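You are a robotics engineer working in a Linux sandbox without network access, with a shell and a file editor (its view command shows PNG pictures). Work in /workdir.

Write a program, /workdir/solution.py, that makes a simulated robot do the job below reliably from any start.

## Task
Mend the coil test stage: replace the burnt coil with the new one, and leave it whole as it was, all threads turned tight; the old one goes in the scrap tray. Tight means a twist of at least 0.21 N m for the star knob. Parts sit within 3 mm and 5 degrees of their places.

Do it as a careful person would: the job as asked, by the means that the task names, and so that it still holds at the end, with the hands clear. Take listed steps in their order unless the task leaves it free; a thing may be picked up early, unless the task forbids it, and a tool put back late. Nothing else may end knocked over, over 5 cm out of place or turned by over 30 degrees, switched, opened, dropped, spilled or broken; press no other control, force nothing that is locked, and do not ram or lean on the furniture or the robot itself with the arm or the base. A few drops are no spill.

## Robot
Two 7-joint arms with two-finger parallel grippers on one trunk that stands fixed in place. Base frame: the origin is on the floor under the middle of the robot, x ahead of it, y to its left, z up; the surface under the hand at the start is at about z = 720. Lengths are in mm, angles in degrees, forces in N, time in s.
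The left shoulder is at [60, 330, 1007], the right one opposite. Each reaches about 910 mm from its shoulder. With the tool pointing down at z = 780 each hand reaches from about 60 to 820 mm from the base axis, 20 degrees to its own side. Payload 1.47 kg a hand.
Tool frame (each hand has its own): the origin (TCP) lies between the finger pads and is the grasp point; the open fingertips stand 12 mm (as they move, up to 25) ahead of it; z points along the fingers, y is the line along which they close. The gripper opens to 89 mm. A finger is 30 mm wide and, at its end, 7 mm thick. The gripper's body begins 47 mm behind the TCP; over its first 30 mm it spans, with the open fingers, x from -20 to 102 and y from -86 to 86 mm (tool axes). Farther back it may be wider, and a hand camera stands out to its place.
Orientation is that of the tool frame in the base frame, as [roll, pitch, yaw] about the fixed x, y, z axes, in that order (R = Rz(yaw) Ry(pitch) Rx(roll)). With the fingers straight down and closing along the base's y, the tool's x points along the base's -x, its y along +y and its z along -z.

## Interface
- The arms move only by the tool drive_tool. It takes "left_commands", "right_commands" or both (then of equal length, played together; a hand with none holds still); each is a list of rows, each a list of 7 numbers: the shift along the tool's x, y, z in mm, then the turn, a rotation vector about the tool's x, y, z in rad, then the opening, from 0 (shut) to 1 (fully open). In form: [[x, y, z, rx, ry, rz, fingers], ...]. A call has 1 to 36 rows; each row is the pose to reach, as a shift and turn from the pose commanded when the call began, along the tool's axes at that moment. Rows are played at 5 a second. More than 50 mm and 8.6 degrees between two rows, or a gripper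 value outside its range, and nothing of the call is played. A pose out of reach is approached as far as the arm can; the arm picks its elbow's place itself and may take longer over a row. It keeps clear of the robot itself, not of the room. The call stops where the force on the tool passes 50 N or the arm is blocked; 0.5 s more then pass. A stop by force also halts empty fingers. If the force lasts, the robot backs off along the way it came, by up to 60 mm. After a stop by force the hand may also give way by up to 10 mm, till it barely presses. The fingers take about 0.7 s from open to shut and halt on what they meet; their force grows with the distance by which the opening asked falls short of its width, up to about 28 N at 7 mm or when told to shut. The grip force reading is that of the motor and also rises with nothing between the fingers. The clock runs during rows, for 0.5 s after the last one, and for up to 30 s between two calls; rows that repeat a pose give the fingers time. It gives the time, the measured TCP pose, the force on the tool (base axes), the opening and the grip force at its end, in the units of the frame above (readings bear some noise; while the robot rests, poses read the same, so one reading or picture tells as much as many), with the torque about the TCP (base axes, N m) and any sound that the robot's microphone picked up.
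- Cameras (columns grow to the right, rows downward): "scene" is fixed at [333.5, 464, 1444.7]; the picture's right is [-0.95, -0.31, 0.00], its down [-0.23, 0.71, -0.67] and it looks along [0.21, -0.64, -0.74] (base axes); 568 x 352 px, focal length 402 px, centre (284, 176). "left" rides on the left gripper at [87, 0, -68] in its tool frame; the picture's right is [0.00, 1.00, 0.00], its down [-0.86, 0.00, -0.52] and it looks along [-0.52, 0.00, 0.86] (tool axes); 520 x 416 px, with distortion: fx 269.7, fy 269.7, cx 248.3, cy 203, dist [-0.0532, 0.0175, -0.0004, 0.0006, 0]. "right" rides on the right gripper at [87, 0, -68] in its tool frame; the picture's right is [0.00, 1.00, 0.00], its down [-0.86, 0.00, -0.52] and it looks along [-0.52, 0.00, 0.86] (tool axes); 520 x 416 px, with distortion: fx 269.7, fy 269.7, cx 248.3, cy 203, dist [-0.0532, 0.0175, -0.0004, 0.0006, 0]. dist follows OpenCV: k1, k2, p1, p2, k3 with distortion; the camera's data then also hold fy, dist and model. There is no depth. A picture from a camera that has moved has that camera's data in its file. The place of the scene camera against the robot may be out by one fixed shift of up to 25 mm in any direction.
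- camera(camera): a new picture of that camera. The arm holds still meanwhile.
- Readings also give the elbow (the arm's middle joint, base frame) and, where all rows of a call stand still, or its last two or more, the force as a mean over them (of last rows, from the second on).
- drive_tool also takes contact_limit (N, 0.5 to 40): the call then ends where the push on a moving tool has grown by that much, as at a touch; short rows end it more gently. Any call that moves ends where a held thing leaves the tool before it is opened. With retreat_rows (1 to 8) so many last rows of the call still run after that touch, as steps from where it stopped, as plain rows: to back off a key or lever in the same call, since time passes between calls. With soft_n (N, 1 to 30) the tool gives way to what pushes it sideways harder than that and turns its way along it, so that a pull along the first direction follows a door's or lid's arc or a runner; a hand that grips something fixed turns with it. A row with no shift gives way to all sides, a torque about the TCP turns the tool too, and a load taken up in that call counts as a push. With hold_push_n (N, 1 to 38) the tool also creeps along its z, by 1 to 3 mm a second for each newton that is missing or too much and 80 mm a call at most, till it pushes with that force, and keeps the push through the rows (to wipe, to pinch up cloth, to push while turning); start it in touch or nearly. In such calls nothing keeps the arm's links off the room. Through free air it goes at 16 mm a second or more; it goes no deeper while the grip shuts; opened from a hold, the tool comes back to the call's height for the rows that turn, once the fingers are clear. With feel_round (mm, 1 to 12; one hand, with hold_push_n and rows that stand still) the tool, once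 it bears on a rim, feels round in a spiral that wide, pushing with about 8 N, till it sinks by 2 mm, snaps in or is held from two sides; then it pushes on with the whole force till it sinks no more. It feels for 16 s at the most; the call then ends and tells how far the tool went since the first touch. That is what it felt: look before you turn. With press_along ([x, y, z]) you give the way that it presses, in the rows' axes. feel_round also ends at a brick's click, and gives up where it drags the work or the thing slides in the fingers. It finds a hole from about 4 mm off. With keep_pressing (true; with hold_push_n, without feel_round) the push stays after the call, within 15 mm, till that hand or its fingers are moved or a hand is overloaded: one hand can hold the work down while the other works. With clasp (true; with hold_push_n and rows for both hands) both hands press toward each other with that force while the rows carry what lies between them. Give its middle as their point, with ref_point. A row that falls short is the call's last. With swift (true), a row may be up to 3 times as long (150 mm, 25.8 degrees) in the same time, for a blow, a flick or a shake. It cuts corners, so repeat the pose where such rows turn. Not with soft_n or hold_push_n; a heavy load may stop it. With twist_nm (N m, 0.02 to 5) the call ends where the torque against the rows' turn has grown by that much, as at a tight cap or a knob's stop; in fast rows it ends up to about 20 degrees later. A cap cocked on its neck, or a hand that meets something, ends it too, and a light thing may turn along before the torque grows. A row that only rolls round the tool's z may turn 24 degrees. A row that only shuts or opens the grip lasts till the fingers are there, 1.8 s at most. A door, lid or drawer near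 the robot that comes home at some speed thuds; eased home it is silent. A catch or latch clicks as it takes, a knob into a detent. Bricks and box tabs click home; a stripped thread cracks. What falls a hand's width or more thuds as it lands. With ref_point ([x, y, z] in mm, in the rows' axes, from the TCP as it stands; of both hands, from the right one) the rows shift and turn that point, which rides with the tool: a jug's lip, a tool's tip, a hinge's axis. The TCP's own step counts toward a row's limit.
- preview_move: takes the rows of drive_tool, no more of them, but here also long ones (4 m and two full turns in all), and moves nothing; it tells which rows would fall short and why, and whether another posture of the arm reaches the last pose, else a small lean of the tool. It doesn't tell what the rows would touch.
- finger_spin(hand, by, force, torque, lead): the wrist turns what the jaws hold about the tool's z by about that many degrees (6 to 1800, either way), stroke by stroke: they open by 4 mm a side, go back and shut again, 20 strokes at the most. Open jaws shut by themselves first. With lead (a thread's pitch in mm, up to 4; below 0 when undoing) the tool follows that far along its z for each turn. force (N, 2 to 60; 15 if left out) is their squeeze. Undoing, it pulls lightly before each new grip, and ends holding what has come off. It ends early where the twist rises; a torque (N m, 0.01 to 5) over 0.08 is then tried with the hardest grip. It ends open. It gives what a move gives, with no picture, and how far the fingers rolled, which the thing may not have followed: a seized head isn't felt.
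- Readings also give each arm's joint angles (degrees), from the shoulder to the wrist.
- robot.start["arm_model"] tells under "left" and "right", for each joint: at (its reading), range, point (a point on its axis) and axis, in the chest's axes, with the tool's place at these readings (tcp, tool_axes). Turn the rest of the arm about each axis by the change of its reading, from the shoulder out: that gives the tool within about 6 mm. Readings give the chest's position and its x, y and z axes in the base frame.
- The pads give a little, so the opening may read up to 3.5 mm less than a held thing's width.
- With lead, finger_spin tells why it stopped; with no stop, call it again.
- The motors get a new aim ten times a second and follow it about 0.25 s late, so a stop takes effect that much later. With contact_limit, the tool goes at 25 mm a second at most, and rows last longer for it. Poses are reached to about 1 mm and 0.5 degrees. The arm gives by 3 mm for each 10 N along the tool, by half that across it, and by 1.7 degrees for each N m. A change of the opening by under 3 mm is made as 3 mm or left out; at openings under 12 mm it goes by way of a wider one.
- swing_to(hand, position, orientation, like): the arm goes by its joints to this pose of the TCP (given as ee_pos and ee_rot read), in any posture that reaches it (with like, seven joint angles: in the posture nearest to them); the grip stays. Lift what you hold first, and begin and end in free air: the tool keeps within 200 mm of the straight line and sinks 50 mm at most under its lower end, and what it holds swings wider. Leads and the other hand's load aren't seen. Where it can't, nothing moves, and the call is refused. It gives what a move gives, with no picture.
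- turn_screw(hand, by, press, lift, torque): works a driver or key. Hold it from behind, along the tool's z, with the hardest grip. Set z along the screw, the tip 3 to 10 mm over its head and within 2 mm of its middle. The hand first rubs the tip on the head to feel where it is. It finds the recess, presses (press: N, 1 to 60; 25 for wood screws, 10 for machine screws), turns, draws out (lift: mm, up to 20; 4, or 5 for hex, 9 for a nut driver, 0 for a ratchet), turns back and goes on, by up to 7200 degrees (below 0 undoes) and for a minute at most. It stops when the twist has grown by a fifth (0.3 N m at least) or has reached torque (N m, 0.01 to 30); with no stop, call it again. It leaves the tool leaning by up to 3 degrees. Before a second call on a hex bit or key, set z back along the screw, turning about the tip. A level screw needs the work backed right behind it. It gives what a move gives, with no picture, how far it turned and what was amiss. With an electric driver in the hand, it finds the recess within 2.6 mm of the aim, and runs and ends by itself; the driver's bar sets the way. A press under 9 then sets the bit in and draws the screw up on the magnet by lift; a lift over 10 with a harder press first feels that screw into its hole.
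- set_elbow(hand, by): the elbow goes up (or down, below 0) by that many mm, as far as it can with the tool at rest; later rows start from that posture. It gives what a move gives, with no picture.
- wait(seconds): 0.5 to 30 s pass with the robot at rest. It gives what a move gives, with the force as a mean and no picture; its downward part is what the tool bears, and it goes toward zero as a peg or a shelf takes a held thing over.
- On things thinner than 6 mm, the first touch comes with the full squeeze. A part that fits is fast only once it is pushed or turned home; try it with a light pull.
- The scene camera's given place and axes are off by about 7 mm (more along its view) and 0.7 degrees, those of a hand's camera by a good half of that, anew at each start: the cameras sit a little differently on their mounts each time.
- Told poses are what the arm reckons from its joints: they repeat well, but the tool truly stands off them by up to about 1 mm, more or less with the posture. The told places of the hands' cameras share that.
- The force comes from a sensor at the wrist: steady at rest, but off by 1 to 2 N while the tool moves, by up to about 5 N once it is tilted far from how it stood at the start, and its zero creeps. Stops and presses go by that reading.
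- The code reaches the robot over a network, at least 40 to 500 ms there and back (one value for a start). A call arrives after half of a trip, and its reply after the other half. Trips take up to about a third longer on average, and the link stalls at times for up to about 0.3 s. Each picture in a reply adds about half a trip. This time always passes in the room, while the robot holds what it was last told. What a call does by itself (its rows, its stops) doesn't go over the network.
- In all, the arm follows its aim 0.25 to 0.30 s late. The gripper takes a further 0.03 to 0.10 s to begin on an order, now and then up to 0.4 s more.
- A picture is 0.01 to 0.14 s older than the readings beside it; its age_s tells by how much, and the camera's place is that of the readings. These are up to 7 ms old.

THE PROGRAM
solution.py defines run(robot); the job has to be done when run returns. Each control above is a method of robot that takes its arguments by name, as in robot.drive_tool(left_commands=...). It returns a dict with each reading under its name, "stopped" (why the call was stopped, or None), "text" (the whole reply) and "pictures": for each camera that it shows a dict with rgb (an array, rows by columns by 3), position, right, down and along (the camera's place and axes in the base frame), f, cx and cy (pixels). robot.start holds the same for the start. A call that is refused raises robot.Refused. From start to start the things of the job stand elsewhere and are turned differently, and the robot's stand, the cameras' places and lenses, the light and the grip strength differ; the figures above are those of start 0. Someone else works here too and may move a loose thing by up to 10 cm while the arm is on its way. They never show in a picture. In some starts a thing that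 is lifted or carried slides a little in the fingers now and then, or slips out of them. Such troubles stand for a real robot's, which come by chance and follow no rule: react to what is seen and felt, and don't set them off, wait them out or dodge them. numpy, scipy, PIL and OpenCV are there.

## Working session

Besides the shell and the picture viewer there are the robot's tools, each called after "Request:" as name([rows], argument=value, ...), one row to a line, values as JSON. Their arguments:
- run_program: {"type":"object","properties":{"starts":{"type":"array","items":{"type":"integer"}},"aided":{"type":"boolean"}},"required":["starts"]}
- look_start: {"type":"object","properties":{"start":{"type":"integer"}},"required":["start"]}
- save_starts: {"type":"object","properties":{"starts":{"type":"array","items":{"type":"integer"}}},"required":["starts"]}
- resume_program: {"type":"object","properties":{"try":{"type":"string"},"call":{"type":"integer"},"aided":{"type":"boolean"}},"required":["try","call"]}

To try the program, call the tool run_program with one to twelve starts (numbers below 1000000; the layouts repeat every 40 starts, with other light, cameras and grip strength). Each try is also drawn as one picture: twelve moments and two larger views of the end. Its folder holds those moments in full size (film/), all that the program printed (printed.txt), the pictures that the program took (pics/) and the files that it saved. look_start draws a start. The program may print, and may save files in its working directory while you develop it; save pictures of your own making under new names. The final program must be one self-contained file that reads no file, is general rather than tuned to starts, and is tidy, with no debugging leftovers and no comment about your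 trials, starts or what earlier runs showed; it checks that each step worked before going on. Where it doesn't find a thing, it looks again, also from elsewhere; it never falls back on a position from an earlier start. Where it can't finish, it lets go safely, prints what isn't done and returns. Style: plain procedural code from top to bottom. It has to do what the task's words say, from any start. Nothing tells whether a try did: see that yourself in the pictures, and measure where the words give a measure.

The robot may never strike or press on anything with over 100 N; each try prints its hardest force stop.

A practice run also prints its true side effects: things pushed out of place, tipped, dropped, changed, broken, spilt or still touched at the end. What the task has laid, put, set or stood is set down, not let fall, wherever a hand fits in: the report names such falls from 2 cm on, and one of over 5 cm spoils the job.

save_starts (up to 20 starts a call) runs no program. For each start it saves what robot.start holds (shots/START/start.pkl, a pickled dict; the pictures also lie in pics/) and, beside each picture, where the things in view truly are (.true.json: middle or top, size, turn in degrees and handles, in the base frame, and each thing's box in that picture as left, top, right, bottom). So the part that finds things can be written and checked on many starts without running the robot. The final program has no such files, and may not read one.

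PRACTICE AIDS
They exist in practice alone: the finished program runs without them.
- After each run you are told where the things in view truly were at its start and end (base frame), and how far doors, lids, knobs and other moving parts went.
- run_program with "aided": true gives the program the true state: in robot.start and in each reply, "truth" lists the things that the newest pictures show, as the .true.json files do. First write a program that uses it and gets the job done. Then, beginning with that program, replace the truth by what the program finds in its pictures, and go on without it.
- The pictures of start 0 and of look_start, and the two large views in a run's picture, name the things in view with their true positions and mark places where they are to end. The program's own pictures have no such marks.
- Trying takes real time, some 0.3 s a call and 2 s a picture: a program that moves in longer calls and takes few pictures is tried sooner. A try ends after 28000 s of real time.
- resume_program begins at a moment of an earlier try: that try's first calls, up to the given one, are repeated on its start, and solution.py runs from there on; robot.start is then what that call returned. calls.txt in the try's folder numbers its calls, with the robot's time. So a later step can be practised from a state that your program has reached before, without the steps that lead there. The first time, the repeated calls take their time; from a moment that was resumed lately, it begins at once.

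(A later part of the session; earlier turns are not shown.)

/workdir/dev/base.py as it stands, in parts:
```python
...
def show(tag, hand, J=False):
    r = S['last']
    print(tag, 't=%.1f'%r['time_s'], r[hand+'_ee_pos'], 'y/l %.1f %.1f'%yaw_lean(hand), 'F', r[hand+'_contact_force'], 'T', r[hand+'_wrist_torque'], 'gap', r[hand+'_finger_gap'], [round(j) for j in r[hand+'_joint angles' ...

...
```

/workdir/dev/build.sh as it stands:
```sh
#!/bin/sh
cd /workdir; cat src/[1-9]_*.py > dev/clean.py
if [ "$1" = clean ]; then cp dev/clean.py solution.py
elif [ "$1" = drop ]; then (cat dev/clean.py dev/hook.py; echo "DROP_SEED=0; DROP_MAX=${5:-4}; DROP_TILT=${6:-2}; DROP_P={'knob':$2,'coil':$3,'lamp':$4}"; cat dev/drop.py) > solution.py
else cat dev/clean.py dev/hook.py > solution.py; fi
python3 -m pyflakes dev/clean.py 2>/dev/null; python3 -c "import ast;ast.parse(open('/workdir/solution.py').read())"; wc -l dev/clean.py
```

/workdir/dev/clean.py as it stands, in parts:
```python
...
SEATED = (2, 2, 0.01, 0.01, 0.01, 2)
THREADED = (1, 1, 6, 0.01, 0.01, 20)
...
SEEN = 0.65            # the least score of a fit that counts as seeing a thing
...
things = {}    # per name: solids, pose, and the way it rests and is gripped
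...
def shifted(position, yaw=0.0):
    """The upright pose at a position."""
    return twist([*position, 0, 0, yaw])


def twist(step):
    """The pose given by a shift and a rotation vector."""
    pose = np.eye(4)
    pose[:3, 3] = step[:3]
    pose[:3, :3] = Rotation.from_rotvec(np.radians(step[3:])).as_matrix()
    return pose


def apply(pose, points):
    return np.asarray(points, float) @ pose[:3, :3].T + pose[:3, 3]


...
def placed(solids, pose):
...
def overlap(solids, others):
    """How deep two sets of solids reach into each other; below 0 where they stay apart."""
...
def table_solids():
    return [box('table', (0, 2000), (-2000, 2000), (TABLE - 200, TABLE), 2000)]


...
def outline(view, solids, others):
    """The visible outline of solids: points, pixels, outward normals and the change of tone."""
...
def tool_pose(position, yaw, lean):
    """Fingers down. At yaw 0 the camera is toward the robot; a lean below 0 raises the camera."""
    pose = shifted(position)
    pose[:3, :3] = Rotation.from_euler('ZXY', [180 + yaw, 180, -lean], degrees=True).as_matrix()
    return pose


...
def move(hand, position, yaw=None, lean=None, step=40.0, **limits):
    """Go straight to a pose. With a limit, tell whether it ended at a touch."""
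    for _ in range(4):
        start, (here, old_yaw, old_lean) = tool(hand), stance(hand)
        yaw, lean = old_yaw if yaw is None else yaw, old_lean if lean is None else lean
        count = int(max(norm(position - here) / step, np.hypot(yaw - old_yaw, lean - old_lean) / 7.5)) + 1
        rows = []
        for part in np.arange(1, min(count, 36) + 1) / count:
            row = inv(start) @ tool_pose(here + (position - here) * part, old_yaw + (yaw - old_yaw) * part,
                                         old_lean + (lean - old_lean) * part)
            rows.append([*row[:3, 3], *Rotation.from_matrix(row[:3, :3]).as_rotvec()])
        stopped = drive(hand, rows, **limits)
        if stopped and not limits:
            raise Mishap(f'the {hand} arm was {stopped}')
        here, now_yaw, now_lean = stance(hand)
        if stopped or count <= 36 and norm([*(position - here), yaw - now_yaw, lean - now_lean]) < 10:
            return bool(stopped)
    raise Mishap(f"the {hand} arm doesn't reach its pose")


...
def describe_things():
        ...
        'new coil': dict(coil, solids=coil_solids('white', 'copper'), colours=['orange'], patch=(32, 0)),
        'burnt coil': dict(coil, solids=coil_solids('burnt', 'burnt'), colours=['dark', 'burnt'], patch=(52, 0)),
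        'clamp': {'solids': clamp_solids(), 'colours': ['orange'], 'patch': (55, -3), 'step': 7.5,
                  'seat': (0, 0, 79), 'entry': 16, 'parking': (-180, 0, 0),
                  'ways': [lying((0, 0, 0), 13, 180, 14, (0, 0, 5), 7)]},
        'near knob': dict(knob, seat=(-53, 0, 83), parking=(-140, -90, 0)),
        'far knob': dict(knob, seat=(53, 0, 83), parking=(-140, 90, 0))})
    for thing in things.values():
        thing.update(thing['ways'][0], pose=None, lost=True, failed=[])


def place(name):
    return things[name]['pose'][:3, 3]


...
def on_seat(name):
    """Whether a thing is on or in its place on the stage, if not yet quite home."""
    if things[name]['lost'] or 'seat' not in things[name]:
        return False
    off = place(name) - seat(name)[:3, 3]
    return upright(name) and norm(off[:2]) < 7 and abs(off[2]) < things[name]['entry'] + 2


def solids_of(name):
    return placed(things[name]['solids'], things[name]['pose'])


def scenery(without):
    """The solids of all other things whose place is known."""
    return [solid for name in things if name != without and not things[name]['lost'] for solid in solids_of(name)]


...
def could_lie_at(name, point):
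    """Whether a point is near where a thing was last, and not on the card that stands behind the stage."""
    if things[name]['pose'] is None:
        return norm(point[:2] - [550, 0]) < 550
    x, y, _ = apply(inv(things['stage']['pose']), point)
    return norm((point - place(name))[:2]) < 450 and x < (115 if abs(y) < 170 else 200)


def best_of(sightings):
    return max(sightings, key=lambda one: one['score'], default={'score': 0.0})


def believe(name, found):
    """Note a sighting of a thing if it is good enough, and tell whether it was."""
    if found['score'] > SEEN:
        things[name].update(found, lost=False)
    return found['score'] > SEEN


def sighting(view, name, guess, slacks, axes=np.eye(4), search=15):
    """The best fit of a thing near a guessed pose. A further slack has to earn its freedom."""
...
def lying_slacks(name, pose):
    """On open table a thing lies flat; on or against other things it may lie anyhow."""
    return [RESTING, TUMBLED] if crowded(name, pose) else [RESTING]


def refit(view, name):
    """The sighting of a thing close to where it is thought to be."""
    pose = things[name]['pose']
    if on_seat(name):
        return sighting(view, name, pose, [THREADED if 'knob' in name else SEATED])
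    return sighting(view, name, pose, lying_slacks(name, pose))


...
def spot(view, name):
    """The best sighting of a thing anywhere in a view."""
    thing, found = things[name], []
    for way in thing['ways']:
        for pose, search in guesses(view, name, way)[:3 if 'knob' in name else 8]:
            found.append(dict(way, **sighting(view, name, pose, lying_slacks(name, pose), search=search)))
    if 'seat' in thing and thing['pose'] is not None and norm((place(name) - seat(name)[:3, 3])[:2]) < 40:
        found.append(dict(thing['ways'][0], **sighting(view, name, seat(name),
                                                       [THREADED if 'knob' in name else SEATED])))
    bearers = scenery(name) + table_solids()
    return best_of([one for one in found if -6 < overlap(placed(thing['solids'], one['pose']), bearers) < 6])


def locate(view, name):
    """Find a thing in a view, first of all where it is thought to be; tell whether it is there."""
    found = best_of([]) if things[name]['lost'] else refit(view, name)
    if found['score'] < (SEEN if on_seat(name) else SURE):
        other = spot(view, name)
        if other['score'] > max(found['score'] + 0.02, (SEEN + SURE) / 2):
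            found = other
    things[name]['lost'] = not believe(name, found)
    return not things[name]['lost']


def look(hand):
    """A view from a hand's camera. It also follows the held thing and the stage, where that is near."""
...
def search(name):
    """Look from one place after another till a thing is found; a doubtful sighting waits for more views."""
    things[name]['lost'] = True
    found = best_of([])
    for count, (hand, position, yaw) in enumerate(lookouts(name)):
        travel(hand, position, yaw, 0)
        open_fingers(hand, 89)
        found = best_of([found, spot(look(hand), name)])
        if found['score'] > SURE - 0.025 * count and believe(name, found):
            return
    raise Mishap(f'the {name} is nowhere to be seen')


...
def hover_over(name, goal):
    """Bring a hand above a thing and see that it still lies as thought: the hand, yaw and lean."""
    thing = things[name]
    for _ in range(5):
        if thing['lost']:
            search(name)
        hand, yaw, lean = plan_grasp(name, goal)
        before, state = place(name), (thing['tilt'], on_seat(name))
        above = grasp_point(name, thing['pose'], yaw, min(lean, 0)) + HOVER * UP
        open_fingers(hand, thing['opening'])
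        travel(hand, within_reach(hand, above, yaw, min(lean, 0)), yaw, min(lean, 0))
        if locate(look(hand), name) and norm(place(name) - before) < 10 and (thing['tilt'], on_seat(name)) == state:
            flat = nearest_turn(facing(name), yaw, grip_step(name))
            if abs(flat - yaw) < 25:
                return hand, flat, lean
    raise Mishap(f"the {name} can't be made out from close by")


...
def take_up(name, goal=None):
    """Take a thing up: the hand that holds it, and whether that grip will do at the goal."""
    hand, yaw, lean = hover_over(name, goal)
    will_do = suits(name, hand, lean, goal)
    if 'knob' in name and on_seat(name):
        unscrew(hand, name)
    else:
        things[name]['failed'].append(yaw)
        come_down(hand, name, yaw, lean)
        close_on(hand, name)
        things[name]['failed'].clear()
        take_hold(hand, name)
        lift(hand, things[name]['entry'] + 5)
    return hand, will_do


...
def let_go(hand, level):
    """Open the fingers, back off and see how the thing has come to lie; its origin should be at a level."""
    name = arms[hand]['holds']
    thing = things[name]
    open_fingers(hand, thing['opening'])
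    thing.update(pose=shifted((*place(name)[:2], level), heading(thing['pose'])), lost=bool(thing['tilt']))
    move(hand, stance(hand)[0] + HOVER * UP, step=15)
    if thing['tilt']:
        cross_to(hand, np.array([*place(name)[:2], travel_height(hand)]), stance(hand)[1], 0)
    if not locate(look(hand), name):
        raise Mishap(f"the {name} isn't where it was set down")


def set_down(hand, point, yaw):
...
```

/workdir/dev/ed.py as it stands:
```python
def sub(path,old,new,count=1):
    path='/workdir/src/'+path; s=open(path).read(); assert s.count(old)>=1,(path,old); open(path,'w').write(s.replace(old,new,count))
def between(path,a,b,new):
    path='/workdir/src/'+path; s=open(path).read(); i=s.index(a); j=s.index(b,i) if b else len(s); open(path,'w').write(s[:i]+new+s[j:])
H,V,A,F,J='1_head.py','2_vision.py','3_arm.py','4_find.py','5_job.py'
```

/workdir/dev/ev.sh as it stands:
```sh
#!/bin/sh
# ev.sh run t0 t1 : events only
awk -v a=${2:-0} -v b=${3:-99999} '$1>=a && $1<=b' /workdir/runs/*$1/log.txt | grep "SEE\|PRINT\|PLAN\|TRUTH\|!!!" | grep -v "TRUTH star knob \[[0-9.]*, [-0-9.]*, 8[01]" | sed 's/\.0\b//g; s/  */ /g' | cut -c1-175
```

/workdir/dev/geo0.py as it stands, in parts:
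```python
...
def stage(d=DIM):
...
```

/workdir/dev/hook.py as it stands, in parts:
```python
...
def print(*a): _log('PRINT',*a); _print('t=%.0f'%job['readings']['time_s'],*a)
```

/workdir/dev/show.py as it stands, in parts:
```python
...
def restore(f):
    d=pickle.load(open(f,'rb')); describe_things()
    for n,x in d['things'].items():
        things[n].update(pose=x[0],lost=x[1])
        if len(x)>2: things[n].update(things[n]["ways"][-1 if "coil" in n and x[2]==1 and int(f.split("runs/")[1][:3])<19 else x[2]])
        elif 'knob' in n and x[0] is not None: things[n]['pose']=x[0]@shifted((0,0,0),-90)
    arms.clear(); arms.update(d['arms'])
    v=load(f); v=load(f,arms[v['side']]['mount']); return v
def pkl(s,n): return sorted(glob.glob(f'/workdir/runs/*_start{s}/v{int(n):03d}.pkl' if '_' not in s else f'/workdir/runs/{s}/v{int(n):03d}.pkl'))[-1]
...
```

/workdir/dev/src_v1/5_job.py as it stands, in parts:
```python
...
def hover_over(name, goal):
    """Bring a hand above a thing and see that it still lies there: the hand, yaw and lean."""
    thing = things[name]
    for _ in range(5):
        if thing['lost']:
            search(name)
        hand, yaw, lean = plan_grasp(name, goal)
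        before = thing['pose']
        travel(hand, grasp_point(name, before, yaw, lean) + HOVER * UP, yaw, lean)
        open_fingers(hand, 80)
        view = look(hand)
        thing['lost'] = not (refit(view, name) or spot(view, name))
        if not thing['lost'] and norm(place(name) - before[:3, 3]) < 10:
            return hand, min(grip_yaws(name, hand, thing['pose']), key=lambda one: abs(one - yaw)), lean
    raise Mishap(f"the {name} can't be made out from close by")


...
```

```bash
cd /workdir && export OMP_NUM_THREADS=1 OPENBLAS_NUM_THREADS=1; cat > /tmp/e.py <<'EOF'
exec(open('/workdir/dev/ed.py').read())
sub(A,'''        count = int(max(norm(position - here) / step, np.hypot(yaw - old_yaw, lean - old_lean) / 7.5)) + 1
        rows = []
        for part in np.arange(1, min(count, 36) + 1) / count:
            row = inv(start) @ tool_pose(here + (position - here) * part, old_yaw + (yaw - old_yaw) * part,
                                         old_lean + (lean - old_lean) * part)
            rows.append([*row[:3, 3], *Rotation.from_matrix(row[:3, :3]).as_rotvec()])
''','''        slant = np.degrees(rotation_vector(inv(tool_pose(here, old_yaw, old_lean)) @ start))
        swerve = np.hypot(yaw - old_yaw, lean - old_lean) + norm(slant)
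        count = int(max(norm(position - here) / step, swerve / 7.5)) + 1
        rows = []
        for part in np.arange(1, min(count, 36) + 1) / count:
            pose = tool_pose(here + (position - here) * part, old_yaw + (yaw - old_yaw) * part,
                             old_lean + (lean - old_lean) * part)
            row = inv(start) @ pose @ twist([0, 0, 0, *slant * (1 - part)])
            rows.append([*row[:3, 3], *rotation_vector(row)])
''')
sub(H,'''def apply(pose, points):''','''def rotation_vector(pose):
    return Rotation.from_matrix(pose[:3, :3]).as_rotvec()


def apply(pose, points):''')
sub(F,'''    """Whether a point is near where a thing was last, and not on the card that stands behind the stage."""''',
'''    """Whether a point is on the table near where a thing was last, and not on the card behind the stage."""''')
sub(F,'''    return norm((point - place(name))[:2]) < 450 and x < (115 if abs(y) < 170 else 200)
''','''    return norm((point - place(name))[:2]) < 450 and point[0] > 255 and x < (125 if abs(y) < 170 else 200)
''')
sub(F,'''def believe(name, found):
    """Note a sighting of a thing if it is good enough, and tell whether it was."""
    if found['score'] > SEEN:
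        things[name].update(found, lost=False)
    return found['score'] > SEEN
''','''def believe(name, found, least=SEEN):
    """Note a sighting of a thing if it is good enough, and tell whether it was."""
    if found['score'] > least:
        things[name].update(found, lost=False)
    return found['score'] > least
''')
sub(F,'''def refit(view, name):
    """The sighting of a thing close to where it is thought to be."""
    pose = things[name]['pose']
    if on_seat(name):
        return sighting(view, name, pose, [THREADED if 'knob' in name else SEATED])
    return sighting(view, name, pose, lying_slacks(name, pose))
''','''def borne(name, pose):
    """Whether a thing at a pose neither floats nor is sunk into what bears it."""
    return -6 < overlap(placed(things[name]['solids'], pose), scenery(name) + table_solids()) < 5


def refit(view, name):
    """The sighting of a thing close to where it is thought to be."""
    pose = things[name]['pose']
    if on_seat(name):
        return sighting(view, name, pose, [THREADED if 'knob' in name else SEATED])
    found = sighting(view, name, pose, lying_slacks(name, pose))
    return found if found['pose'] is pose or borne(name, found['pose']) or name == 'tray' else best_of([])
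''')
sub(F,'''    bearers = scenery(name) + table_solids()
    return best_of([one for one in found if -6 < overlap(placed(thing['solids'], one['pose']), bearers) < 6])
''','''    for one in found:
        shown = outline(view, placed(thing['solids'], one['pose']), scenery(name))['shown']
        misses = sum(norm(one['pose'][:3, 3] - point) < 20 for point in thing['misses'])
        one['score'] = one['score'] * min(1, 0.6 + 0.5 * shown) - 0.05 * misses
    return best_of([one for one in found if borne(name, one['pose'])])
''')
sub(F,'''    things[name]['lost'] = not believe(name, found)
    return not things[name]['lost']
''','''    unmoved = found['score'] > 0 and not on_seat(name) and norm(found['pose'][:3, 3] - place(name)) < 3
    things[name]['lost'] = not believe(name, found, SEEN - 0.12 * unmoved)
    return not things[name]['lost']


def review(view):
    """What falls may knock other things about: follow the loose ones that are in full view."""
    for name in things:
        if name != 'stage' and not things[name]['lost'] and not on_seat(name):
            if outline(view, solids_of(name), scenery(name))['shown'] > 0.75:
                locate(view, name)
''')
sub(F,'''        found = best_of([found, spot(look(hand), name)])
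''','''        view = look(hand)
        review(view)
        found = best_of([found, spot(view, name)])
''')
sub(F,"pose=None, lost=True, failed=[])","pose=None, lost=True, failed=[], misses=[])")
sub(J,'''        if locate(look(hand), name) and norm(place(name) - before) < 10 and (thing['tilt'], on_seat(name)) == state:
''','''        if not locate(look(hand), name):
            thing['misses'].append(before)
        elif norm(place(name) - before) < 10 and (thing['tilt'], on_seat(name)) == state:
''')
sub(J,'''        things[name]['failed'].clear()
''','''        things[name].update(failed=[], misses=[])
''')
EOF
python3 /tmp/e.py; sh dev/build.sh; python3 dev/show.py /workdir/dev/o.png 0.8 4  "019_start238:28:new coil" "019_start238:29:new coil" "019_start238:33:new coil" "019_start233:20:burnt coil" "019_start233:22:burnt coil" "019_start233:23:burnt coil" "019_start233:25:burnt coil" "019_start233:26:burnt coil:refit" "019_start214:21:burnt coil" "019_start214:24:burnt coil" "019_start214:30:burnt coil" "019_start214:29:burnt coil" | cut -c1-150
```

```text
1379 dev/clean.py
019_start238:28:new coil 0.0 None False [([775.0, -199.0, 745.0], -14.0, 45)] 0.0s
019_start238:29:new coil 0.0 None False [([775.0, -199.0, 745.0], -14.0, 45)] 0.2s
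019_start238:33:new coil 0.91 0.0 (array([ 770.2, -199.3,  745. ]), 0) [([775.0, -199.0, 745.0], -14.0, 45)] 0.8s
019_start233:20:burnt coil 0.85 0.0 (array([769.1, 235. , 745. ]), 0) [([769.0, 236.0, 745.0], -75.0, 135)] 3.2s
019_start233:22:burnt coil 0.61 35.0 (array([687.5,  23.5, 776. ]), 35) [([769.0, 236.0, 745.0], -75.0, 135)] 2.1s
019_start233:23:burnt coil 0.73 0.0 (array([767.9, 234.2, 745. ]), 0) [([769.0, 236.0, 745.0], -75.0, 135)] 3.2s
019_start233:25:burnt coil 0.67 0.0 (array([654.7,   1.6, 753. ]), 0) [([769.0, 236.0, 745.0], -75.0, 135)] 2.5s
019_start233:26:burnt coil:refit 0.0 None False [([769.0, 236.0, 745.0], -75.0, 135)] 0.0s
019_start214:21:burnt coil 0.51 90.0 (array([549. , 178.8, 766. ]), 90) [([554.0, 178.0, 745.0], -95.0, 45)] 2.8s
019_start214:24:burnt coil 0.7 0.0 (array([660.5,  41.2, 781. ]), 0) [([554.0, 178.0, 745.0], -95.0, 45)] 2.7s
019_start214:30:burnt coil 0.67 35.0 (array([562.2, 155.9, 772.5]), 42) [([554.0, 178.0, 745.0], -95.0, 45)] 2.7s
019_start214:29:burnt coil 0.67 0.0 (array([616.6,  42. , 817. ]), 0) [([554.0, 178.0, 745.0], -95.0, 45)] 4.8s
```

```bash
cd /workdir && export OMP_NUM_THREADS=1 OPENBLAS_NUM_THREADS=1; cat > /tmp/e.py <<'EOF'
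exec(open('/workdir/dev/ed.py').read())
sub(F,'''    return found if found['pose'] is pose or borne(name, found['pose']) or name == 'tray' else best_of([])
''','''    return found if borne(name, found['pose']) else best_of([])
''')
sub(F,'''            if outline(view, solids_of(name), scenery(name))['shown'] > 0.75:
                locate(view, name)
''','''            in_full = outline(view, solids_of(name), scenery(name))['shown'] > 0.75
            if in_full and refit(view, name)['score'] < SEEN:
                locate(view, name)
''')
EOF
python3 /tmp/e.py; sh dev/build.sh; python3 - <<'EOF'
import sys; sys.argv=['x']
exec(open('/workdir/dev/show.py').read().split("if __name__")[0])
for n in (21,22,23,24,27,28,29):
    v=restore(pkl('019_start214',n)); things['burnt coil']['lost']=True; things['burnt coil']['pose']=shifted((554,178,800))
    b={k:(place(k).round().tolist()) for k in things if not things[k]['lost']}
    review(v)
    print(n,{k:(b[k],place(k).round().tolist(),things[k]['lost']) for k in b if b[k]!=place(k).round().tolist() or things[k]['lost']})
    r=spot(v,'burnt coil'); print('   ',round(r['score'],2),r.get('tilt'),'pose' in r and r['pose'][:3,3].round())
EOF
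```

```text
1380 dev/clean.py
21 {'tray': ([501.0, 234.0, 720.0], [496.0, 273.0, 720.0], False), 'far knob': ([537.0, 100.0, 729.0], [524.0, 69.0, 729.0], False)}
    0.87 0.0 [554. 177. 742.]
22 {'far knob': ([537.0, 100.0, 729.0], [524.0, 68.0, 729.0], False)}
    0.57 90.0 [550. 189. 766.]
23 {'tray': ([501.0, 234.0, 720.0], [494.0, 272.0, 720.0], False), 'far knob': ([537.0, 100.0, 729.0], [522.0, 70.0, 729.0], False)}
    0.71 0.0 [555. 178. 745.]
24 {'far knob': ([537.0, 100.0, 729.0], [524.0, 69.0, 729.0], False)}
    0.7 0.0 [661.  41. 781.]
27 {'tray': ([501.0, 234.0, 720.0], [495.0, 272.0, 720.0], False), 'far knob': ([537.0, 100.0, 729.0], [524.0, 69.0, 729.0], False)}
    0.87 0.0 [554. 178. 745.]
28 {'far knob': ([537.0, 100.0, 729.0], [523.0, 69.0, 729.0], False)}
    0.56 22.5 [560. 176. 770.]
29 {'tray': ([501.0, 234.0, 720.0], [494.0, 272.0, 720.0], False), 'far knob': ([537.0, 100.0, 729.0], [523.0, 70.0, 729.0], False)}
    0.74 0.0 [554. 178. 745.]
```

```bash
cd /workdir && sh dev/build.sh drop 0.0 0.7 0.6 4 3
```

```text
1380 dev/clean.py
```

Request:
run_program(starts=[214,221,233,238,243,249], aided=true)

```text
start 214: the program ran to its end; ended at 667 s after 332 calls; force stops 0; side effects: none; picture: runs/020_start214/film.png
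truly, at the start (base frame, mm): new coil middle [613.0, -243.0, 745.0], turned 111.0 degrees; coil clamp middle [665.0, 50.0, 799.0], turned -90.0 degrees; star knob middle [612.0, 50.0, 803.0], turned -90.0 degrees; star knob middle [718.0, 50.0, 803.0], turned -90.0 degrees; burnt coil middle [665.0, 50.0, 761.0], turned -90.0 degrees; scrap top [502.0, 233.0, 724.0], turned -80.0 degrees; scrap tray middle [502.0, 233.0, 735.0], turned -80.0 degrees; terminal block middle [595.0, -365.0, 741.0], turned -90.0 degrees; blue relay middle [665.0, -365.0, 744.0], turned -90.0 degrees; blue relay middle [595.0, -425.0, 744.0], turned 0.0 degrees; left parts holder middle [630.0, -395.0, 728.0], turned -90.0 degrees; yellow fuse middle [665.0, -425.0, 741.0], turned 0.0 degrees
truly, at the end (base frame, mm): new coil middle [613.0, -243.0, 745.0], turned 111.0 degrees; coil clamp middle [485.0, 40.0, 733.0], turned -90.0 degrees; star knob middle [526.0, -40.0, 729.0], turned -161.0 degrees; star knob middle [515.0, 119.0, 729.0], turned 143.0 degrees; burnt coil middle [652.0, 54.0, 770.0], turned -55.0 degrees; scrap top [502.0, 233.0, 724.0], turned -80.0 degrees; scrap tray middle [502.0, 233.0, 735.0], turned -80.0 degrees; terminal block middle [595.0, -365.0, 741.0], turned -90.0 degrees; blue relay middle [595.0, -425.0, 744.0], turned 0.0 degrees; blue relay middle [665.0, -365.0, 744.0], turned -90.0 degrees; left parts holder middle [630.0, -395.0, 728.0], turned -90.0 degrees; yellow fuse middle [665.0, -425.0, 741.0], turned 0.0 degrees
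t=564 Trouble: the burnt coil slipped out of the fingers.
t=598 Trouble: the left hand met something on its way down.
t=607 Trouble: the left hand met something on its way down.
t=616 Trouble: the left hand met something on its way down.
t=625 Trouble: the left hand met something on its way down.
t=634 Trouble: the left hand met something on its way down.
t=643 Trouble: the left hand met something on its way down.
t=652 Trouble: the left hand met something on its way down.
t=667 Not done: put the burnt coil in the tray; seat the new coil; put the clamp back; screw the far knob tight; screw the near knob tight.

start 221: the program ran to its end; ended at 1193 s after 666 calls; force stops 0; side effects: none; picture: runs/020_start221/film.png
truly, at the start (base frame, mm): new coil middle [721.0, -185.0, 745.0], turned 26.0 degrees; coil clamp middle [615.0, 0.0, 799.0], turned -90.0 degrees; star knob middle [562.0, 0.0, 803.0], turned -90.0 degrees; star knob middle [668.0, 0.0, 803.0], turned -90.0 degrees; burnt coil middle [615.0, 0.0, 761.0], turned -90.0 degrees; scrap top [514.0, 261.0, 724.0], turned -119.0 degrees; scrap tray middle [514.0, 261.0, 735.0], turned -119.0 degrees; terminal block middle [545.0, -415.0, 741.0], turned -90.0 degrees; blue relay middle [615.0, -415.0, 744.0], turned -90.0 degrees; blue relay middle [545.0, -475.0, 744.0], turned 0.0 degrees; left parts holder middle [580.0, -445.0, 728.0], turned -90.0 degrees
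truly, at the end (base frame, mm): new coil middle [615.0, 0.0, 761.0], turned -89.0 degrees; coil clamp middle [503.0, 34.0, 734.0], turned 164.0 degrees; star knob middle [477.0, -89.0, 729.0], turned 134.0 degrees; star knob middle [475.0, 91.0, 729.0], turned 125.0 degrees; burnt coil middle [514.0, 260.0, 749.0], turned -90.0 degrees; scrap top [514.0, 261.0, 724.0], turned -119.0 degrees; scrap tray middle [514.0, 261.0, 735.0], turned -119.0 degrees; terminal block middle [545.0, -415.0, 741.0], turned -90.0 degrees; blue relay middle [615.0, -415.0, 744.0], turned -90.0 degrees; blue relay middle [545.0, -475.0, 744.0], turned 0.0 degrees; left parts holder middle [580.0, -445.0, 728.0], turned -90.0 degrees; yellow fuse middle [615.0, -475.0, 741.0], turned 0.0 degrees; red magnet middle [465.0, 550.0, 730.0], turned -90.0 degrees; leaflet middle [838.0, 88.0, 853.0], turned -87.0 degrees
t=420 Trouble: the new coil slipped out of the fingers.
t=446 Trouble: the right hand met something on its way down.
t=453 Trouble: the right hand met something on its way down.
t=460 Trouble: the right hand met something on its way down.
t=467 Trouble: the right hand met something on its way down.
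t=474 Trouble: the right hand met something on its way down.
t=541 Trouble: the clamp slipped out of the fingers.
t=600 Trouble: the right hand met something on its way down.
t=608 Trouble: the right hand met something on its way down.
t=694 Trouble: the clamp is nowhere to be seen.
t=933 Trouble: the clamp is nowhere to be seen.
t=1013 Trouble: the clamp is nowhere to be seen.
t=1098 Trouble: the clamp is nowhere to be seen.
t=1179 Trouble: the clamp is nowhere to be seen.
t=1193 Not done: put the clamp back; screw the far knob tight; screw the near knob tight.

start 233: the program ran to its end; ended at 1626 s after 887 calls; force stops 0; side effects: none; picture: runs/020_start233/film.png
truly, at the start (base frame, mm): new coil middle [678.0, -228.0, 745.0], turned 14.0 degrees; coil clamp middle [665.0, 0.0, 799.0], turned -90.0 degrees; star knob middle [612.0, 0.0, 803.0], turned -90.0 degrees; star knob middle [718.0, 0.0, 803.0], turned -90.0 degrees; burnt coil middle [665.0, 0.0, 761.0], turned -90.0 degrees; scrap top [583.0, 268.0, 724.0], turned -85.0 degrees; terminal block middle [595.0, -415.0, 741.0], turned -90.0 degrees; blue relay middle [665.0, -415.0, 744.0], turned -90.0 degrees; blue relay middle [595.0, -475.0, 744.0], turned 0.0 degrees; left parts holder middle [630.0, -445.0, 728.0], turned -90.0 degrees; yellow fuse middle [665.0, -475.0, 741.0], turned 0.0 degrees; scrap tray middle [583.0, 268.0, 735.0], turned -85.0 degrees
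truly, at the end (base frame, mm): new coil middle [664.0, 0.0, 761.0], turned -90.0 degrees; coil clamp middle [666.0, 0.0, 799.0], turned -90.0 degrees; star knob middle [612.0, 0.0, 803.0], turned -8.0 degrees; star knob middle [718.0, 0.0, 803.0], turned -62.0 degrees; burnt coil middle [574.0, 306.0, 749.0], turned -90.0 degrees; scrap top [574.0, 308.0, 724.0], turned -95.0 degrees; scrap tray middle [574.0, 308.0, 735.0], turned -95.0 degrees; terminal block middle [595.0, -415.0, 741.0], turned -90.0 degrees; blue relay middle [665.0, -415.0, 744.0], turned -90.0 degrees; blue relay middle [595.0, -475.0, 744.0], turned 0.0 degrees; left parts holder middle [630.0, -445.0, 728.0], turned -90.0 degrees; yellow fuse middle [665.0, -475.0, 741.0], turned 0.0 degrees
t=597 Trouble: the burnt coil slipped out of the fingers.
t=634 Trouble: the burnt coil slipped out of the fingers.
t=749 Trouble: the new coil slipped out of the fingers.
t=778 Trouble: the new coil slipped out of the fingers.
t=851 Trouble: the new coil slipped out of the fingers.
t=960 Trouble: the far knob slipped out of the fingers.
t=1006 Trouble: the far knob slipped out of the fingers.
t=1450 The far knob is tight at 0.35 N m.
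t=1614 The near knob is tight at 0.36 N m.
t=1626 The stage is mended.

start 238: the program ran to its end; ended at 1127 s after 625 calls; force stops 0; side effects: none; picture: runs/020_start238/film.png
truly, at the start (base frame, mm): new coil middle [601.0, -242.0, 745.0], turned 1.0 degrees; coil clamp middle [665.0, -50.0, 799.0], turned -90.0 degrees; star knob middle [612.0, -50.0, 803.0], turned -90.0 degrees; star knob middle [718.0, -50.0, 803.0], turned -90.0 degrees; burnt coil middle [665.0, -50.0, 761.0], turned -90.0 degrees; scrap top [556.0, 198.0, 724.0], turned -62.0 degrees; scrap tray middle [556.0, 198.0, 735.0], turned -62.0 degrees; terminal block middle [595.0, -465.0, 741.0], turned -90.0 degrees
truly, at the end (base frame, mm): new coil middle [664.0, -50.0, 761.0], turned 89.0 degrees; coil clamp middle [665.0, -50.0, 799.0], turned -90.0 degrees; star knob middle [612.0, -50.0, 803.0], turned -16.0 degrees; star knob middle [718.0, -50.0, 803.0], turned -112.0 degrees; burnt coil middle [555.0, 200.0, 749.0], turned -90.0 degrees; scrap top [556.0, 198.0, 724.0], turned -62.0 degrees; scrap tray middle [556.0, 198.0, 735.0], turned -62.0 degrees; terminal block middle [595.0, -465.0, 741.0], turned -90.0 degrees; blue relay middle [665.0, -465.0, 744.0], turned -90.0 degrees; blue relay middle [595.0, -525.0, 744.0], turned 0.0 degrees; left parts holder middle [630.0, -495.0, 728.0], turned -90.0 degrees; yellow fuse middle [665.0, -525.0, 741.0], turned 0.0 degrees
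t=470 Trouble: the clamp slipped out of the fingers.
t=572 Trouble: the new coil slipped out of the fingers.
t=603 Trouble: the new coil slipped out of the fingers.
t=966 The far knob is tight at 0.33 N m.
t=1113 The near knob is tight at 0.38 N m.
t=1126 The stage is mended.

start 243: the program ran to its end; ended at 1284 s after 642 calls; force stops 0; side effects: none; picture: runs/020_start243/film.png
truly, at the start (base frame, mm): new coil middle [460.0, -245.0, 745.0], turned -40.0 degrees; coil clamp middle [615.0, -50.0, 799.0], turned -90.0 degrees; star knob middle [562.0, -50.0, 803.0], turned -90.0 degrees; star knob middle [668.0, -50.0, 803.0], turned -90.0 degrees; burnt coil middle [615.0, -50.0, 761.0], turned -90.0 degrees; scrap top [510.0, 202.0, 724.0], turned -80.0 degrees; scrap tray middle [510.0, 202.0, 735.0], turned -80.0 degrees
truly, at the end (base frame, mm): new coil middle [615.0, -50.0, 761.0], turned -89.0 degrees; coil clamp middle [616.0, -49.0, 799.0], turned -90.0 degrees; star knob middle [562.0, -50.0, 803.0], turned -11.0 degrees; star knob middle [668.0, -50.0, 803.0], turned -16.0 degrees; burnt coil middle [537.0, 208.0, 749.0], turned 90.0 degrees; scrap top [537.0, 207.0, 724.0], turned -78.0 degrees; scrap tray middle [537.0, 207.0, 735.0], turned -78.0 degrees; terminal block middle [545.0, -465.0, 741.0], turned -90.0 degrees; blue relay middle [615.0, -465.0, 744.0], turned -90.0 degrees; blue relay middle [545.0, -525.0, 744.0], turned 0.0 degrees; left parts holder middle [580.0, -495.0, 728.0], turned -90.0 degrees; thumb nut middle [595.0, 505.0, 727.0], turned -90.0 degrees; yellow fuse middle [615.0, -525.0, 741.0], turned 0.0 degrees
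t=452 Trouble: the burnt coil slipped out of the fingers.
t=546 Trouble: the burnt coil slipped out of the fingers.
t=684 Trouble: the new coil slipped out of the fingers.
t=772 Trouble: the new coil slipped out of the fingers.
t=1108 The far knob is tight at 0.36 N m.
t=1269 The near knob is tight at 0.35 N m.
t=1284 The stage is mended.

start 249: the program ran to its end; ended at 1268 s after 670 calls; force stops 0; side effects: none; picture: runs/020_start249/film.png
truly, at the start (base frame, mm): new coil middle [389.0, -223.0, 745.0], turned -25.0 degrees; coil clamp middle [615.0, -50.0, 799.0], turned -90.0 degrees; star knob middle [562.0, -50.0, 803.0], turned -90.0 degrees; star knob middle [668.0, -50.0, 803.0], turned -90.0 degrees; burnt coil middle [615.0, -50.0, 761.0], turned -90.0 degrees; scrap top [607.0, 230.0, 724.0], turned -80.0 degrees; terminal block middle [545.0, -465.0, 741.0], turned -90.0 degrees; blue relay middle [615.0, -465.0, 744.0], turned -90.0 degrees; blue relay middle [545.0, -525.0, 744.0], turned 0.0 degrees; left parts holder middle [580.0, -495.0, 728.0], turned -90.0 degrees; yellow fuse middle [615.0, -525.0, 741.0], turned 0.0 degrees; scrap tray middle [607.0, 230.0, 735.0], turned -80.0 degrees
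truly, at the end (base frame, mm): new coil middle [616.0, -49.0, 761.0], turned -90.0 degrees; coil clamp middle [615.0, -50.0, 799.0], turned -90.0 degrees; star knob middle [562.0, -50.0, 803.0], turned -51.0 degrees; star knob middle [668.0, -50.0, 803.0], turned 22.0 degrees; burnt coil middle [608.0, 230.0, 749.0], turned 90.0 degrees; scrap top [607.0, 230.0, 724.0], turned -80.0 degrees; scrap tray middle [607.0, 230.0, 735.0], turned -80.0 degrees; terminal block middle [545.0, -465.0, 741.0], turned -90.0 degrees; blue relay middle [615.0, -465.0, 744.0], turned -90.0 degrees; red magnet middle [465.0, 500.0, 730.0], turned -90.0 degrees; blue relay middle [545.0, -525.0, 744.0], turned 0.0 degrees; left parts holder middle [580.0, -495.0, 728.0], turned -90.0 degrees; yellow fuse middle [615.0, -525.0, 741.0], turned 0.0 degrees
t=427 Trouble: the burnt coil slipped out of the fingers.
t=497 Trouble: the burnt coil slipped out of the fingers.
t=620 Trouble: the new coil slipped out of the fingers.
t=666 Trouble: the new coil slipped out of the fingers.
t=1030 The far knob is tight at 0.33 N m.
t=1256 The near knob is tight at 0.40 N m.
t=1268 The stage is mended.
```

```bash
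cd /workdir && export OMP_NUM_THREADS=1 OPENBLAS_NUM_THREADS=1; sh dev/ev.sh 020_start214 555 617; awk '$1>=590 && $1<=608' runs/020_start214/log.txt | grep "move" | cut -c1-130; echo; sh dev/ev.sh 020_start221 410 490;  sh dev/ev.sh 020_start221 530 640; echo; sh dev/ev.sh 020_start233 940 1130
```

```text
 556.5 PRINT FORCED DROP burnt coil [654.1, 62, 893.6]
 558.5 TRUTH burnt coil [652, 54, 770] -55 78 held ['burnt coil']
 563.8 PRINT Trouble: the burnt coil slipped out of the fingers.
 568.5 SEE v019 refit tray 0.99 ([502.7, 232.1, 720], 10, 'tilt', 0) TRUE [([502, 233, 735], -80, 0)] 0.0s
 568.5 SEE v019 refit clamp 0.96 ([485.2, 40, 733], -0.2, 'tilt', 0) TRUE [([485, 40, 733], -90, 0)] 0.0s
 568.5 SEE v019 refit near knob 0.92 ([525.1, -40.2, 729], -105.6, 'tilt', 0) TRUE [([526, -40, 729], -161, 0)] 0.1s
 568.5 SEE v019 refit far knob 0.93 ([514.2, 119.1, 729], -163.6, 'tilt', 0) TRUE [([515, 119, 729], 143, 0)] 0.1s
 568.5 SEE v019 spot burnt coil 0.61 ([678, 45.7, 768], 86, 'tilt', 35) TRUE [([652, 54, 770], -55, 78)] 2.3s
 577 SEE v020 refit new coil 0.86 ([612.3, -244.8, 745], 22.4, 'tilt', 0) TRUE [([613, -243, 745], 111, 0)] 0.0s
 577 SEE v020 refit clamp 0.98 ([485.3, 39.6, 733], 0, 'tilt', 0) TRUE [([485, 40, 733], -90, 0)] 0.0s
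 577 SEE v020 refit near knob 0.91 ([525.4, -40.4, 729], -105.6, 'tilt', 0) TRUE [([526, -40, 729], -161, 0)] 0.1s
 577 SEE v020 refit far knob 0.90 ([515.3, 118.7, 729], -162.9, 'tilt', 0) TRUE [([515, 119, 729], 143, 0)] 0.1s
 577 SEE v020 spot burnt coil 0.91 ([651.6, 52.3, 768.4], 34.6, 'tilt', 31.9) TRUE [([652, 54, 770], -55, 78)] 4.7s
 577 PLAN burnt coil left 149.3 10 way 35 0.2s
 592.1 SEE v021 refit burnt coil 0.95 ([651.3, 53.5, 768.4], 35.1, 'tilt', 31.9) TRUE [([652, 54, 770], -55, 78)] 0.0s
 597.8 PRINT Trouble: the left hand met something on its way down.
 597.8 PLAN burnt coil left 149.8 10 way 35 0.2s
 600.6 SEE v022 refit burnt coil 0.94 ([651.1, 53.7, 768.4], 34.8, 'tilt', 31.9) TRUE [([652, 54, 770], -55, 78)] 0.0s
 607 PRINT Trouble: the left hand met something on its way down.
 607 PLAN burnt coil left 149.6 10 way 35 0.2s
 610.6 SEE v023 refit burnt coil 0.93 ([651.4, 53.5, 768.4], 35.1, 'tilt', 31.9) TRUE [([652, 54, 770], -55, 78)] 0.0s
 616.5 PRINT Trouble: the left hand met something on its way down.
 616.5 PLAN burnt coil left 149.9 10 way 35 0.2s
 590.7 cross_to/cross_to/move l [644.7, 62.8, 837.0] y149.2 l0.1 g64.7 F [0.1, -0.5, 0.1] Tz 0.0 J [23, 41, 2, 79, -1, 59, -5] 
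 594.3 cross_to/cross_to/move l [645.5, 62.5, 822.7] y149.9 l9.9 g64.7 F [0.0, -0.4, -0.3] Tz 0.0 J [24, 53, 1, 59, -2, 76, -4] 
 596.6 cross_to/cross_to/move l [645.6, 63.5, 803.2] y149.8 l10.2 g64.7 F [0.3, 0.6, 1.9] Tz -0.04 J [23, 54, 1, 60, -2, 75, -4] s
 597.8 cross_to/cross_to/move l [646.2, 62.7, 822.9] y150.2 l10.2 g64.7 F [0.0, -0.2, 0.4] Tz -0.01 J [24, 53, 1, 59, -2, 77, -4] 
 599.3 cross_to/cross_to/move l [643.8, 65.1, 835.9] y149.5 l-0.0 g64.7 F [0.2, -0.3, -0.1] Tz -0.01 J [23, 41, 2, 80, -2, 58, -4]
 602.9 cross_to/cross_to/move l [645.8, 62.6, 823.2] y149.6 l10.0 g64.7 F [0.0, -0.4, 0.1] Tz -0.01 J [23, 53, 1, 59, -2, 77, -4] 
 605.2 cross_to/cross_to/move l [645.6, 63.2, 803.0] y149.7 l10.1 g65.2 F [0.3, -0.5, 1.3] Tz -0.02 J [23, 54, 1, 60, -2, 75, -4] 
 607.0 cross_to/cross_to/move l [645.8, 63.2, 821.6] y149.7 l10.2 g64.7 F [0.0, -0.4, -0.1] Tz -0.01 J [24, 53, 1, 59, -2, 77, -4]

 415.2 PRINT FORCED DROP new coil [692.4, -134.4, 896.7]
 416.2 !!! right hand out of reach, approached as far as the arm can row 2 (row 2: the arm is stretched; short by 6 mm and 4 degrees)
 416.2 TRUTH new coil [698, -140, 869] 44 9 held ['new coil']
 417.6 !!! heard thud
 417.6 TRUTH new coil [772, -166, 745] -85 90 held ['new coil']
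 420.5 PRINT Trouble: the new coil slipped out of the fingers.
 425.8 SEE v022 refit near knob 0.94 ([475.8, -88.2, 729], -105.7, 'tilt', 0) TRUE [([477, -89, 729], 134, 0)] 0.1s
 425.8 SEE v022 refit far knob 0.93 ([473.9, 91.9, 729], -108.5, 'tilt', 0) TRUE [([475, 91, 729], 125, 0)] 0.1s
 425.8 SEE v022 spot new coil 0.00 TRUE [([772, -166, 745], -85, 90)] 0.0s
 431.1 SEE v023 spot new coil 0.87 ([772, -164.8, 745], 5.5, 'tilt', 0) TRUE [([772, -166, 745], -85, 90)] 0.6s
 431.1 PLAN new coil right -174.5 -8 way 0 0.0s
 440.9 SEE v024 refit new coil 0.92 ([772.5, -164.5, 745], 4.5, 'tilt', 0) TRUE [([772, -166, 745], -85, 90)] 0.0s
 446.1 PRINT Trouble: the right hand met something on its way down.
 446.1 PLAN new coil right -175.5 -8 way 0 0.0s
 448.9 SEE v025 refit new coil 0.93 ([772.3, -164.8, 745], 4.6, 'tilt', 0) TRUE [([772, -166, 745], -85, 90)] 0.0s
 453.4 PRINT Trouble: the right hand met something on its way down.
 453.4 PLAN new coil right -175.4 -8 way 0 0.0s
 455.5 SEE v026 refit new coil 0.89 ([772.5, -165, 745], 4.4, 'tilt', 0) TRUE [([772, -166, 745], -85, 90)] 0.0s
 460.2 PRINT Trouble: the right hand met something on its way down.
 460.2 PLAN new coil right -175.6 -8 way 0 0.0s
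 462.4 SEE v027 refit new coil 0.87 ([772.1, -164.7, 745], 4.3, 'tilt', 0) TRUE [([772, -166, 745], -85, 90)] 0.0s
 467.3 PRINT Trouble: the right hand met something on its way down.
 467.3 PLAN new coil right -175.7 -8 way 0 0.0s
 469.5 SEE v028 refit new coil 0.89 ([772.3, -164.9, 745], 4.3, 'tilt', 0) TRUE [([772, -166, 745], -85, 90)] 0.0s
 474 PRINT Trouble: the right hand met something on its way down.
 474 PLAN new coil right -175.7 -8 way 0 0.0s
 476.2 SEE v029 refit new coil 0.87 ([772.1, -164.6, 745], 4.5, 'tilt', 0) TRUE [([772, -166, 745], -85, 90)] 0.0s
 488.6 TRUTH new coil [771, -166, 771] -86 90 held ['new coil']
 489.6 TRUTH new coil [770, -166, 851] -85 90 held ['new coil']
 535.4 PRINT FORCED DROP clamp [553, 1.8, 882.5]
 537.3 TRUTH coil clamp [502, 37, 734] 160 130 held ['clamp']
 541.3 PRINT Trouble: the clamp slipped out of the fingers.
 546 SEE v033 refit near knob 0.91 ([477.3, -87.6, 729], -103, 'tilt', 0) TRUE [([477, -89, 729], 134, 0)] 0.1s
 546 SEE v033 refit far knob 0.92 ([475.1, 92.4, 729], -37, 'tilt', 0) TRUE [([475, 91, 729], 125, 0)] 0.1s
 546 SEE v033 spot clamp 0.71 ([506, 37.6, 733], 70.1, 'tilt', 0) TRUE [([502, 37, 734], 160, 130)] 0.8s
 552 SEE v034 refit near knob 0.93 ([477, -87.9, 729], -102.1, 'tilt', 0) TRUE [([477, -89, 729], 134, 0)] 0.1s
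 552 SEE v034 refit far knob 0.94 ([474.5, 91.9, 729], -39.6, 'tilt', 0) TRUE [([475, 91, 729], 125, 0)] 0.1s
 552 SEE v034 spot clamp 0.44 ([511.3, 41.1, 745], 64.4, 'tilt', 0) TRUE [([502, 37, 734], 160, 130)] 0.7s
 561 SEE v035 refit burnt coil 0.97 ([513.5, 260.9, 749], 0.1, 'tilt', 0) TRUE [([514, 260, 749], -90, 0)] 0.0s
 561 SEE v035 refit near knob 0.93 ([477.6, -87.7, 729], -101.4, 'tilt', 0) TRUE [([477, -89, 729], 134, 0)] 0.1s
 561 SEE v035 refit far knob 0.93 ([475.7, 91.7, 729], -37.6, 'tilt', 0) TRUE [([475, 91, 729], 125, 0)] 0.1s
 561 SEE v035 spot clamp 0.43 ([502.6, 29.1, 733], 70.3, 'tilt', 0) TRUE [([502, 37, 734], 160, 130)] 0.7s
 565.9 SEE v036 refit near knob 0.94 ([477.8, -87.5, 729], -169.9, 'tilt', 0) TRUE [([477, -89, 729], 134, 0)] 0.1s
 565.9 SEE v036 refit far knob 0.94 ([475.1, 92, 729], -107.9, 'tilt', 0) TRUE [([475, 91, 729], 125, 0)] 0.1s
 565.9 SEE v036 spot clamp 0.00 TRUE [([502, 37, 734], 160, 130)] 0.0s
 569.5 SEE v037 refit near knob 0.93 ([476.6, -88.3, 729], -170.3, 'tilt', 0) TRUE [([477, -89, 729], 134, 0)] 0.1s
 569.5 SEE v037 spot clamp 0.00 TRUE [([502, 37, 734], 160, 130)] 0.0s
 575.8 SEE v038 spot clamp 0.00 TRUE [([502, 37, 734], 160, 130)] 0.0s
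 578.9 SEE v039 refit near knob 0.93 ([476, -88.4, 729], -101.1, 'tilt', 0) TRUE [([477, -89, 729], 134, 0)] 0.1s
 578.9 SEE v039 spot clamp 0.49 ([505, 42.9, 733], 77.7, 'tilt', 0) TRUE [([502, 37, 734], 160, 130)] 0.7s
 578.9 PLAN clamp right -289.9 -16 way 0 0.2s
 594.9 SEE v040 refit clamp 0.69 ([508.4, 35.3, 733], 69.8, 'tilt', 0) TRUE [([502, 37, 734], 160, 130)] 0.1s
 594.9 SEE v040 spot clamp 0.71 ([508.8, 34.5, 735.6], 70.1, 'tilt', 6.1) TRUE [([502, 37, 734], 160, 130)] 0.8s
 600 PRINT Trouble: the right hand met something on its way down.
 600 PLAN clamp right -290.2 -24 way 0 0.3s
 602.6 SEE v041 refit clamp 0.66 ([512.2, 41.3, 733], 72.9, 'tilt', 0) TRUE [([503, 35, 734], 163, 130)] 0.1s
 602.6 SEE v041 spot clamp 0.69 ([509.5, 32.3, 733], 72.9, 'tilt', 0) TRUE [([503, 35, 734], 163, 130)] 0.8s
 606.8 TRUTH coil clamp [503, 34, 734] 164 130 held []
 607.7 PRINT Trouble: the right hand met something on its way down.
 607.7 PLAN clamp right -107.1 0 way 0 0.3s
 618.9 SEE v042 refit clamp 0.63 ([508.9, 30.9, 733], 73.7, 'tilt', 0) TRUE [([503, 34, 734], 164, 130)] 0.0s
 618.9 SEE v042 spot clamp 0.61 ([508.1, 28.5, 733], 73.9, 'tilt', 0) TRUE [([503, 34, 734], 164, 130)] 0.7s
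 625.2 SEE v043 refit near knob 0.90 ([477.9, -87.4, 729], -169.1, 'tilt', 0) TRUE [([477, -89, 729], 134, 0)] 0.1s
 625.2 SEE v043 refit far knob 0.93 ([475.4, 92.3, 729], -108.7, 'tilt', 0) TRUE [([475, 91, 729], 125, 0)] 0.1s
 625.2 SEE v043 spot clamp 0.48 ([509.3, 41, 733], 74.1, 'tilt', 0) TRUE [([503, 34, 734], 164, 130)] 1.1s
 631.5 SEE v044 refit near knob 0.94 ([477.2, -87.5, 729], -170.3, 'tilt', 0) TRUE [([477, -89, 729], 134, 0)] 0.1s
 631.5 SEE v044 refit far knob 0.94 ([474.9, 91.8, 729], -106.3, 'tilt', 0) TRUE [([475, 91, 729], 125, 0)] 0.1s
 631.5 SEE v044 spot clamp 0.41 ([508.1, 26.1, 733], 80.5, 'tilt', 0) TRUE [([503, 34, 734], 164, 130)] 0.7s

 941 SEE v042 refit far knob 0.97 ([451.8, 145.4, 729], 36.6, 'tilt', 180) TRUE [([452, 147, 729], 54, 180)] 0.1s
 953.8 TRUTH star knob [451, 145, 741] 55 179 held ['far knob']
 956 TRUTH star knob [450, 145, 835] 55 180 held ['far knob']
 957.9 !!! heard thud
 957.9 TRUTH star knob [470, 79, 742] 65 132 held ['far knob']
 960.3 TRUTH star knob [481, 64, 729] 78 180 held []
 960.3 PRINT Trouble: the far knob slipped out of the fingers.
 964.9 SEE v043 refit near knob 0.88 ([524.6, -91.9, 729], -104.3, 'tilt', 0) TRUE [([525, -91, 729], 128, 0)] 0.1s
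 964.9 SEE v043 spot far knob 0.94 ([482.1, 63.5, 729], 60.9, 'tilt', 0) TRUE [([481, 64, 729], 78, 180)] 1.0s
 964.9 PLAN far knob right -119.1 -14 way 0 0.0s
 974.1 SEE v044 refit far knob 0.82 ([482.2, 65.1, 729], 57.9, 'tilt', 0) TRUE [([481, 64, 729], 78, 180)] 0.1s
 974.1 SEE v044 spot far knob 0.85 ([481.1, 62.8, 729], -12.7, 'tilt', 180) TRUE [([481, 64, 729], 78, 180)] 0.9s
 974.1 PLAN far knob right -138.7 24 way 180 0.1s
 984.5 SEE v045 refit far knob 0.95 ([481, 62.9, 729], -13.2, 'tilt', 180) TRUE [([481, 64, 729], 78, 180)] 0.1s
 998.8 TRUTH star knob [481, 62, 741] 77 179 held ['far knob']
1000.3 TRUTH star knob [481, 62, 835] 77 179 held ['far knob']
1002.7 TRUTH star knob [455, -96, 845] 128 157 held ['far knob']
1004.9 !!! heard thud
1004.9 TRUTH star knob [493, 69, 734] -168 161 held ['far knob']
1006.4 TRUTH star knob [493, 72, 729] -168 180 held []
1006.4 PRINT Trouble: the far knob slipped out of the fingers.
1012.1 SEE v046 refit near knob 0.90 ([524.1, -92.4, 729], -105.3, 'tilt', 0) TRUE [([525, -91, 729], 128, 0)] 0.1s
1012.1 SEE v046 spot far knob 0.58 ([493.1, 67.9, 729], 33.4, 'tilt', 0) TRUE [([493, 72, 729], -168, 180)] 0.8s
1018.2 SEE v047 refit near knob 0.89 ([523.9, -92.4, 729], -104.1, 'tilt', 0) TRUE [([525, -91, 729], 128, 0)] 0.1s
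1018.2 SEE v047 spot far knob 0.93 ([492, 70.9, 729], 29.5, 'tilt', 180) TRUE [([493, 72, 729], -168, 180)] 3.8s
1018.2 PLAN far knob right -114.5 24 way 180 0.1s
1031.4 SEE v048 refit far knob 0.80 ([492.9, 71.4, 729], -39.7, 'tilt', 180) TRUE [([493, 72, 729], -168, 180)] 0.1s
1031.4 SEE v048 spot far knob 0.80 ([492.9, 71.4, 729], -39.4, 'tilt', 180) TRUE [([493, 72, 729], -168, 180)] 1.1s
1047.1 TRUTH star knob [492, 72, 741] -168 180 held ['far knob']
1048.6 TRUTH star knob [492, 71, 835] -168 179 held ['far knob']
1052.8 TRUTH star knob [454, -71, 856] -174 101 held ['far knob']
1057.8 TRUTH star knob [454, -72, 755] -173 101 held ['far knob']
1062.7 TRUTH star knob [454, -72, 736] -173 101 held ['far knob']
1064 TRUTH star knob [453, -75, 735] 178 90 held []
1070.3 SEE v049 spot far knob 0.96 ([452.8, -75.8, 735], -92.4, 'tilt', 90) TRUE [([453, -75, 735], 178, 90)] 1.1s
1070.3 PLAN far knob right -92.4 24 way 90 0.1s
1077.3 SEE v050 refit far knob 0.97 ([453.3, -75.9, 735], -91.6, 'tilt', 90) TRUE [([453, -75, 735], 178, 90)] 0.1s
1090.2 TRUTH star knob [453, -74, 748] 178 90 held ['far knob']
1091.7 TRUTH star knob [453, -75, 840] 178 90 held ['far knob']
1093.3 TRUTH star knob [455, -110, 853] 163 66 held ['far knob']
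1095.7 TRUTH star knob [455, -91, 848] 144 11 held ['far knob']
1100.4 TRUTH star knob [453, -91, 751] 144 11 held ['far knob']
1105.5 TRUTH star knob [453, -92, 733] 144 11 held ['far knob']
1106.8 TRUTH star knob [453, -95, 729] 144 0 held []
1113.1 SEE v051 spot far knob 0.86 ([453.1, -96.1, 729], 53.4, 'tilt', 0) TRUE [([453, -95, 729], 144, 0)] 1.0s
1113.1 PLAN far knob right -162.6 -14 way 0 0.0s
1121.7 SEE v052 refit far knob 0.95 ([453.2, -96.4, 729], 126.7, 'tilt', 0) TRUE [([453, -95, 729], 144, 0)] 0.1s
```

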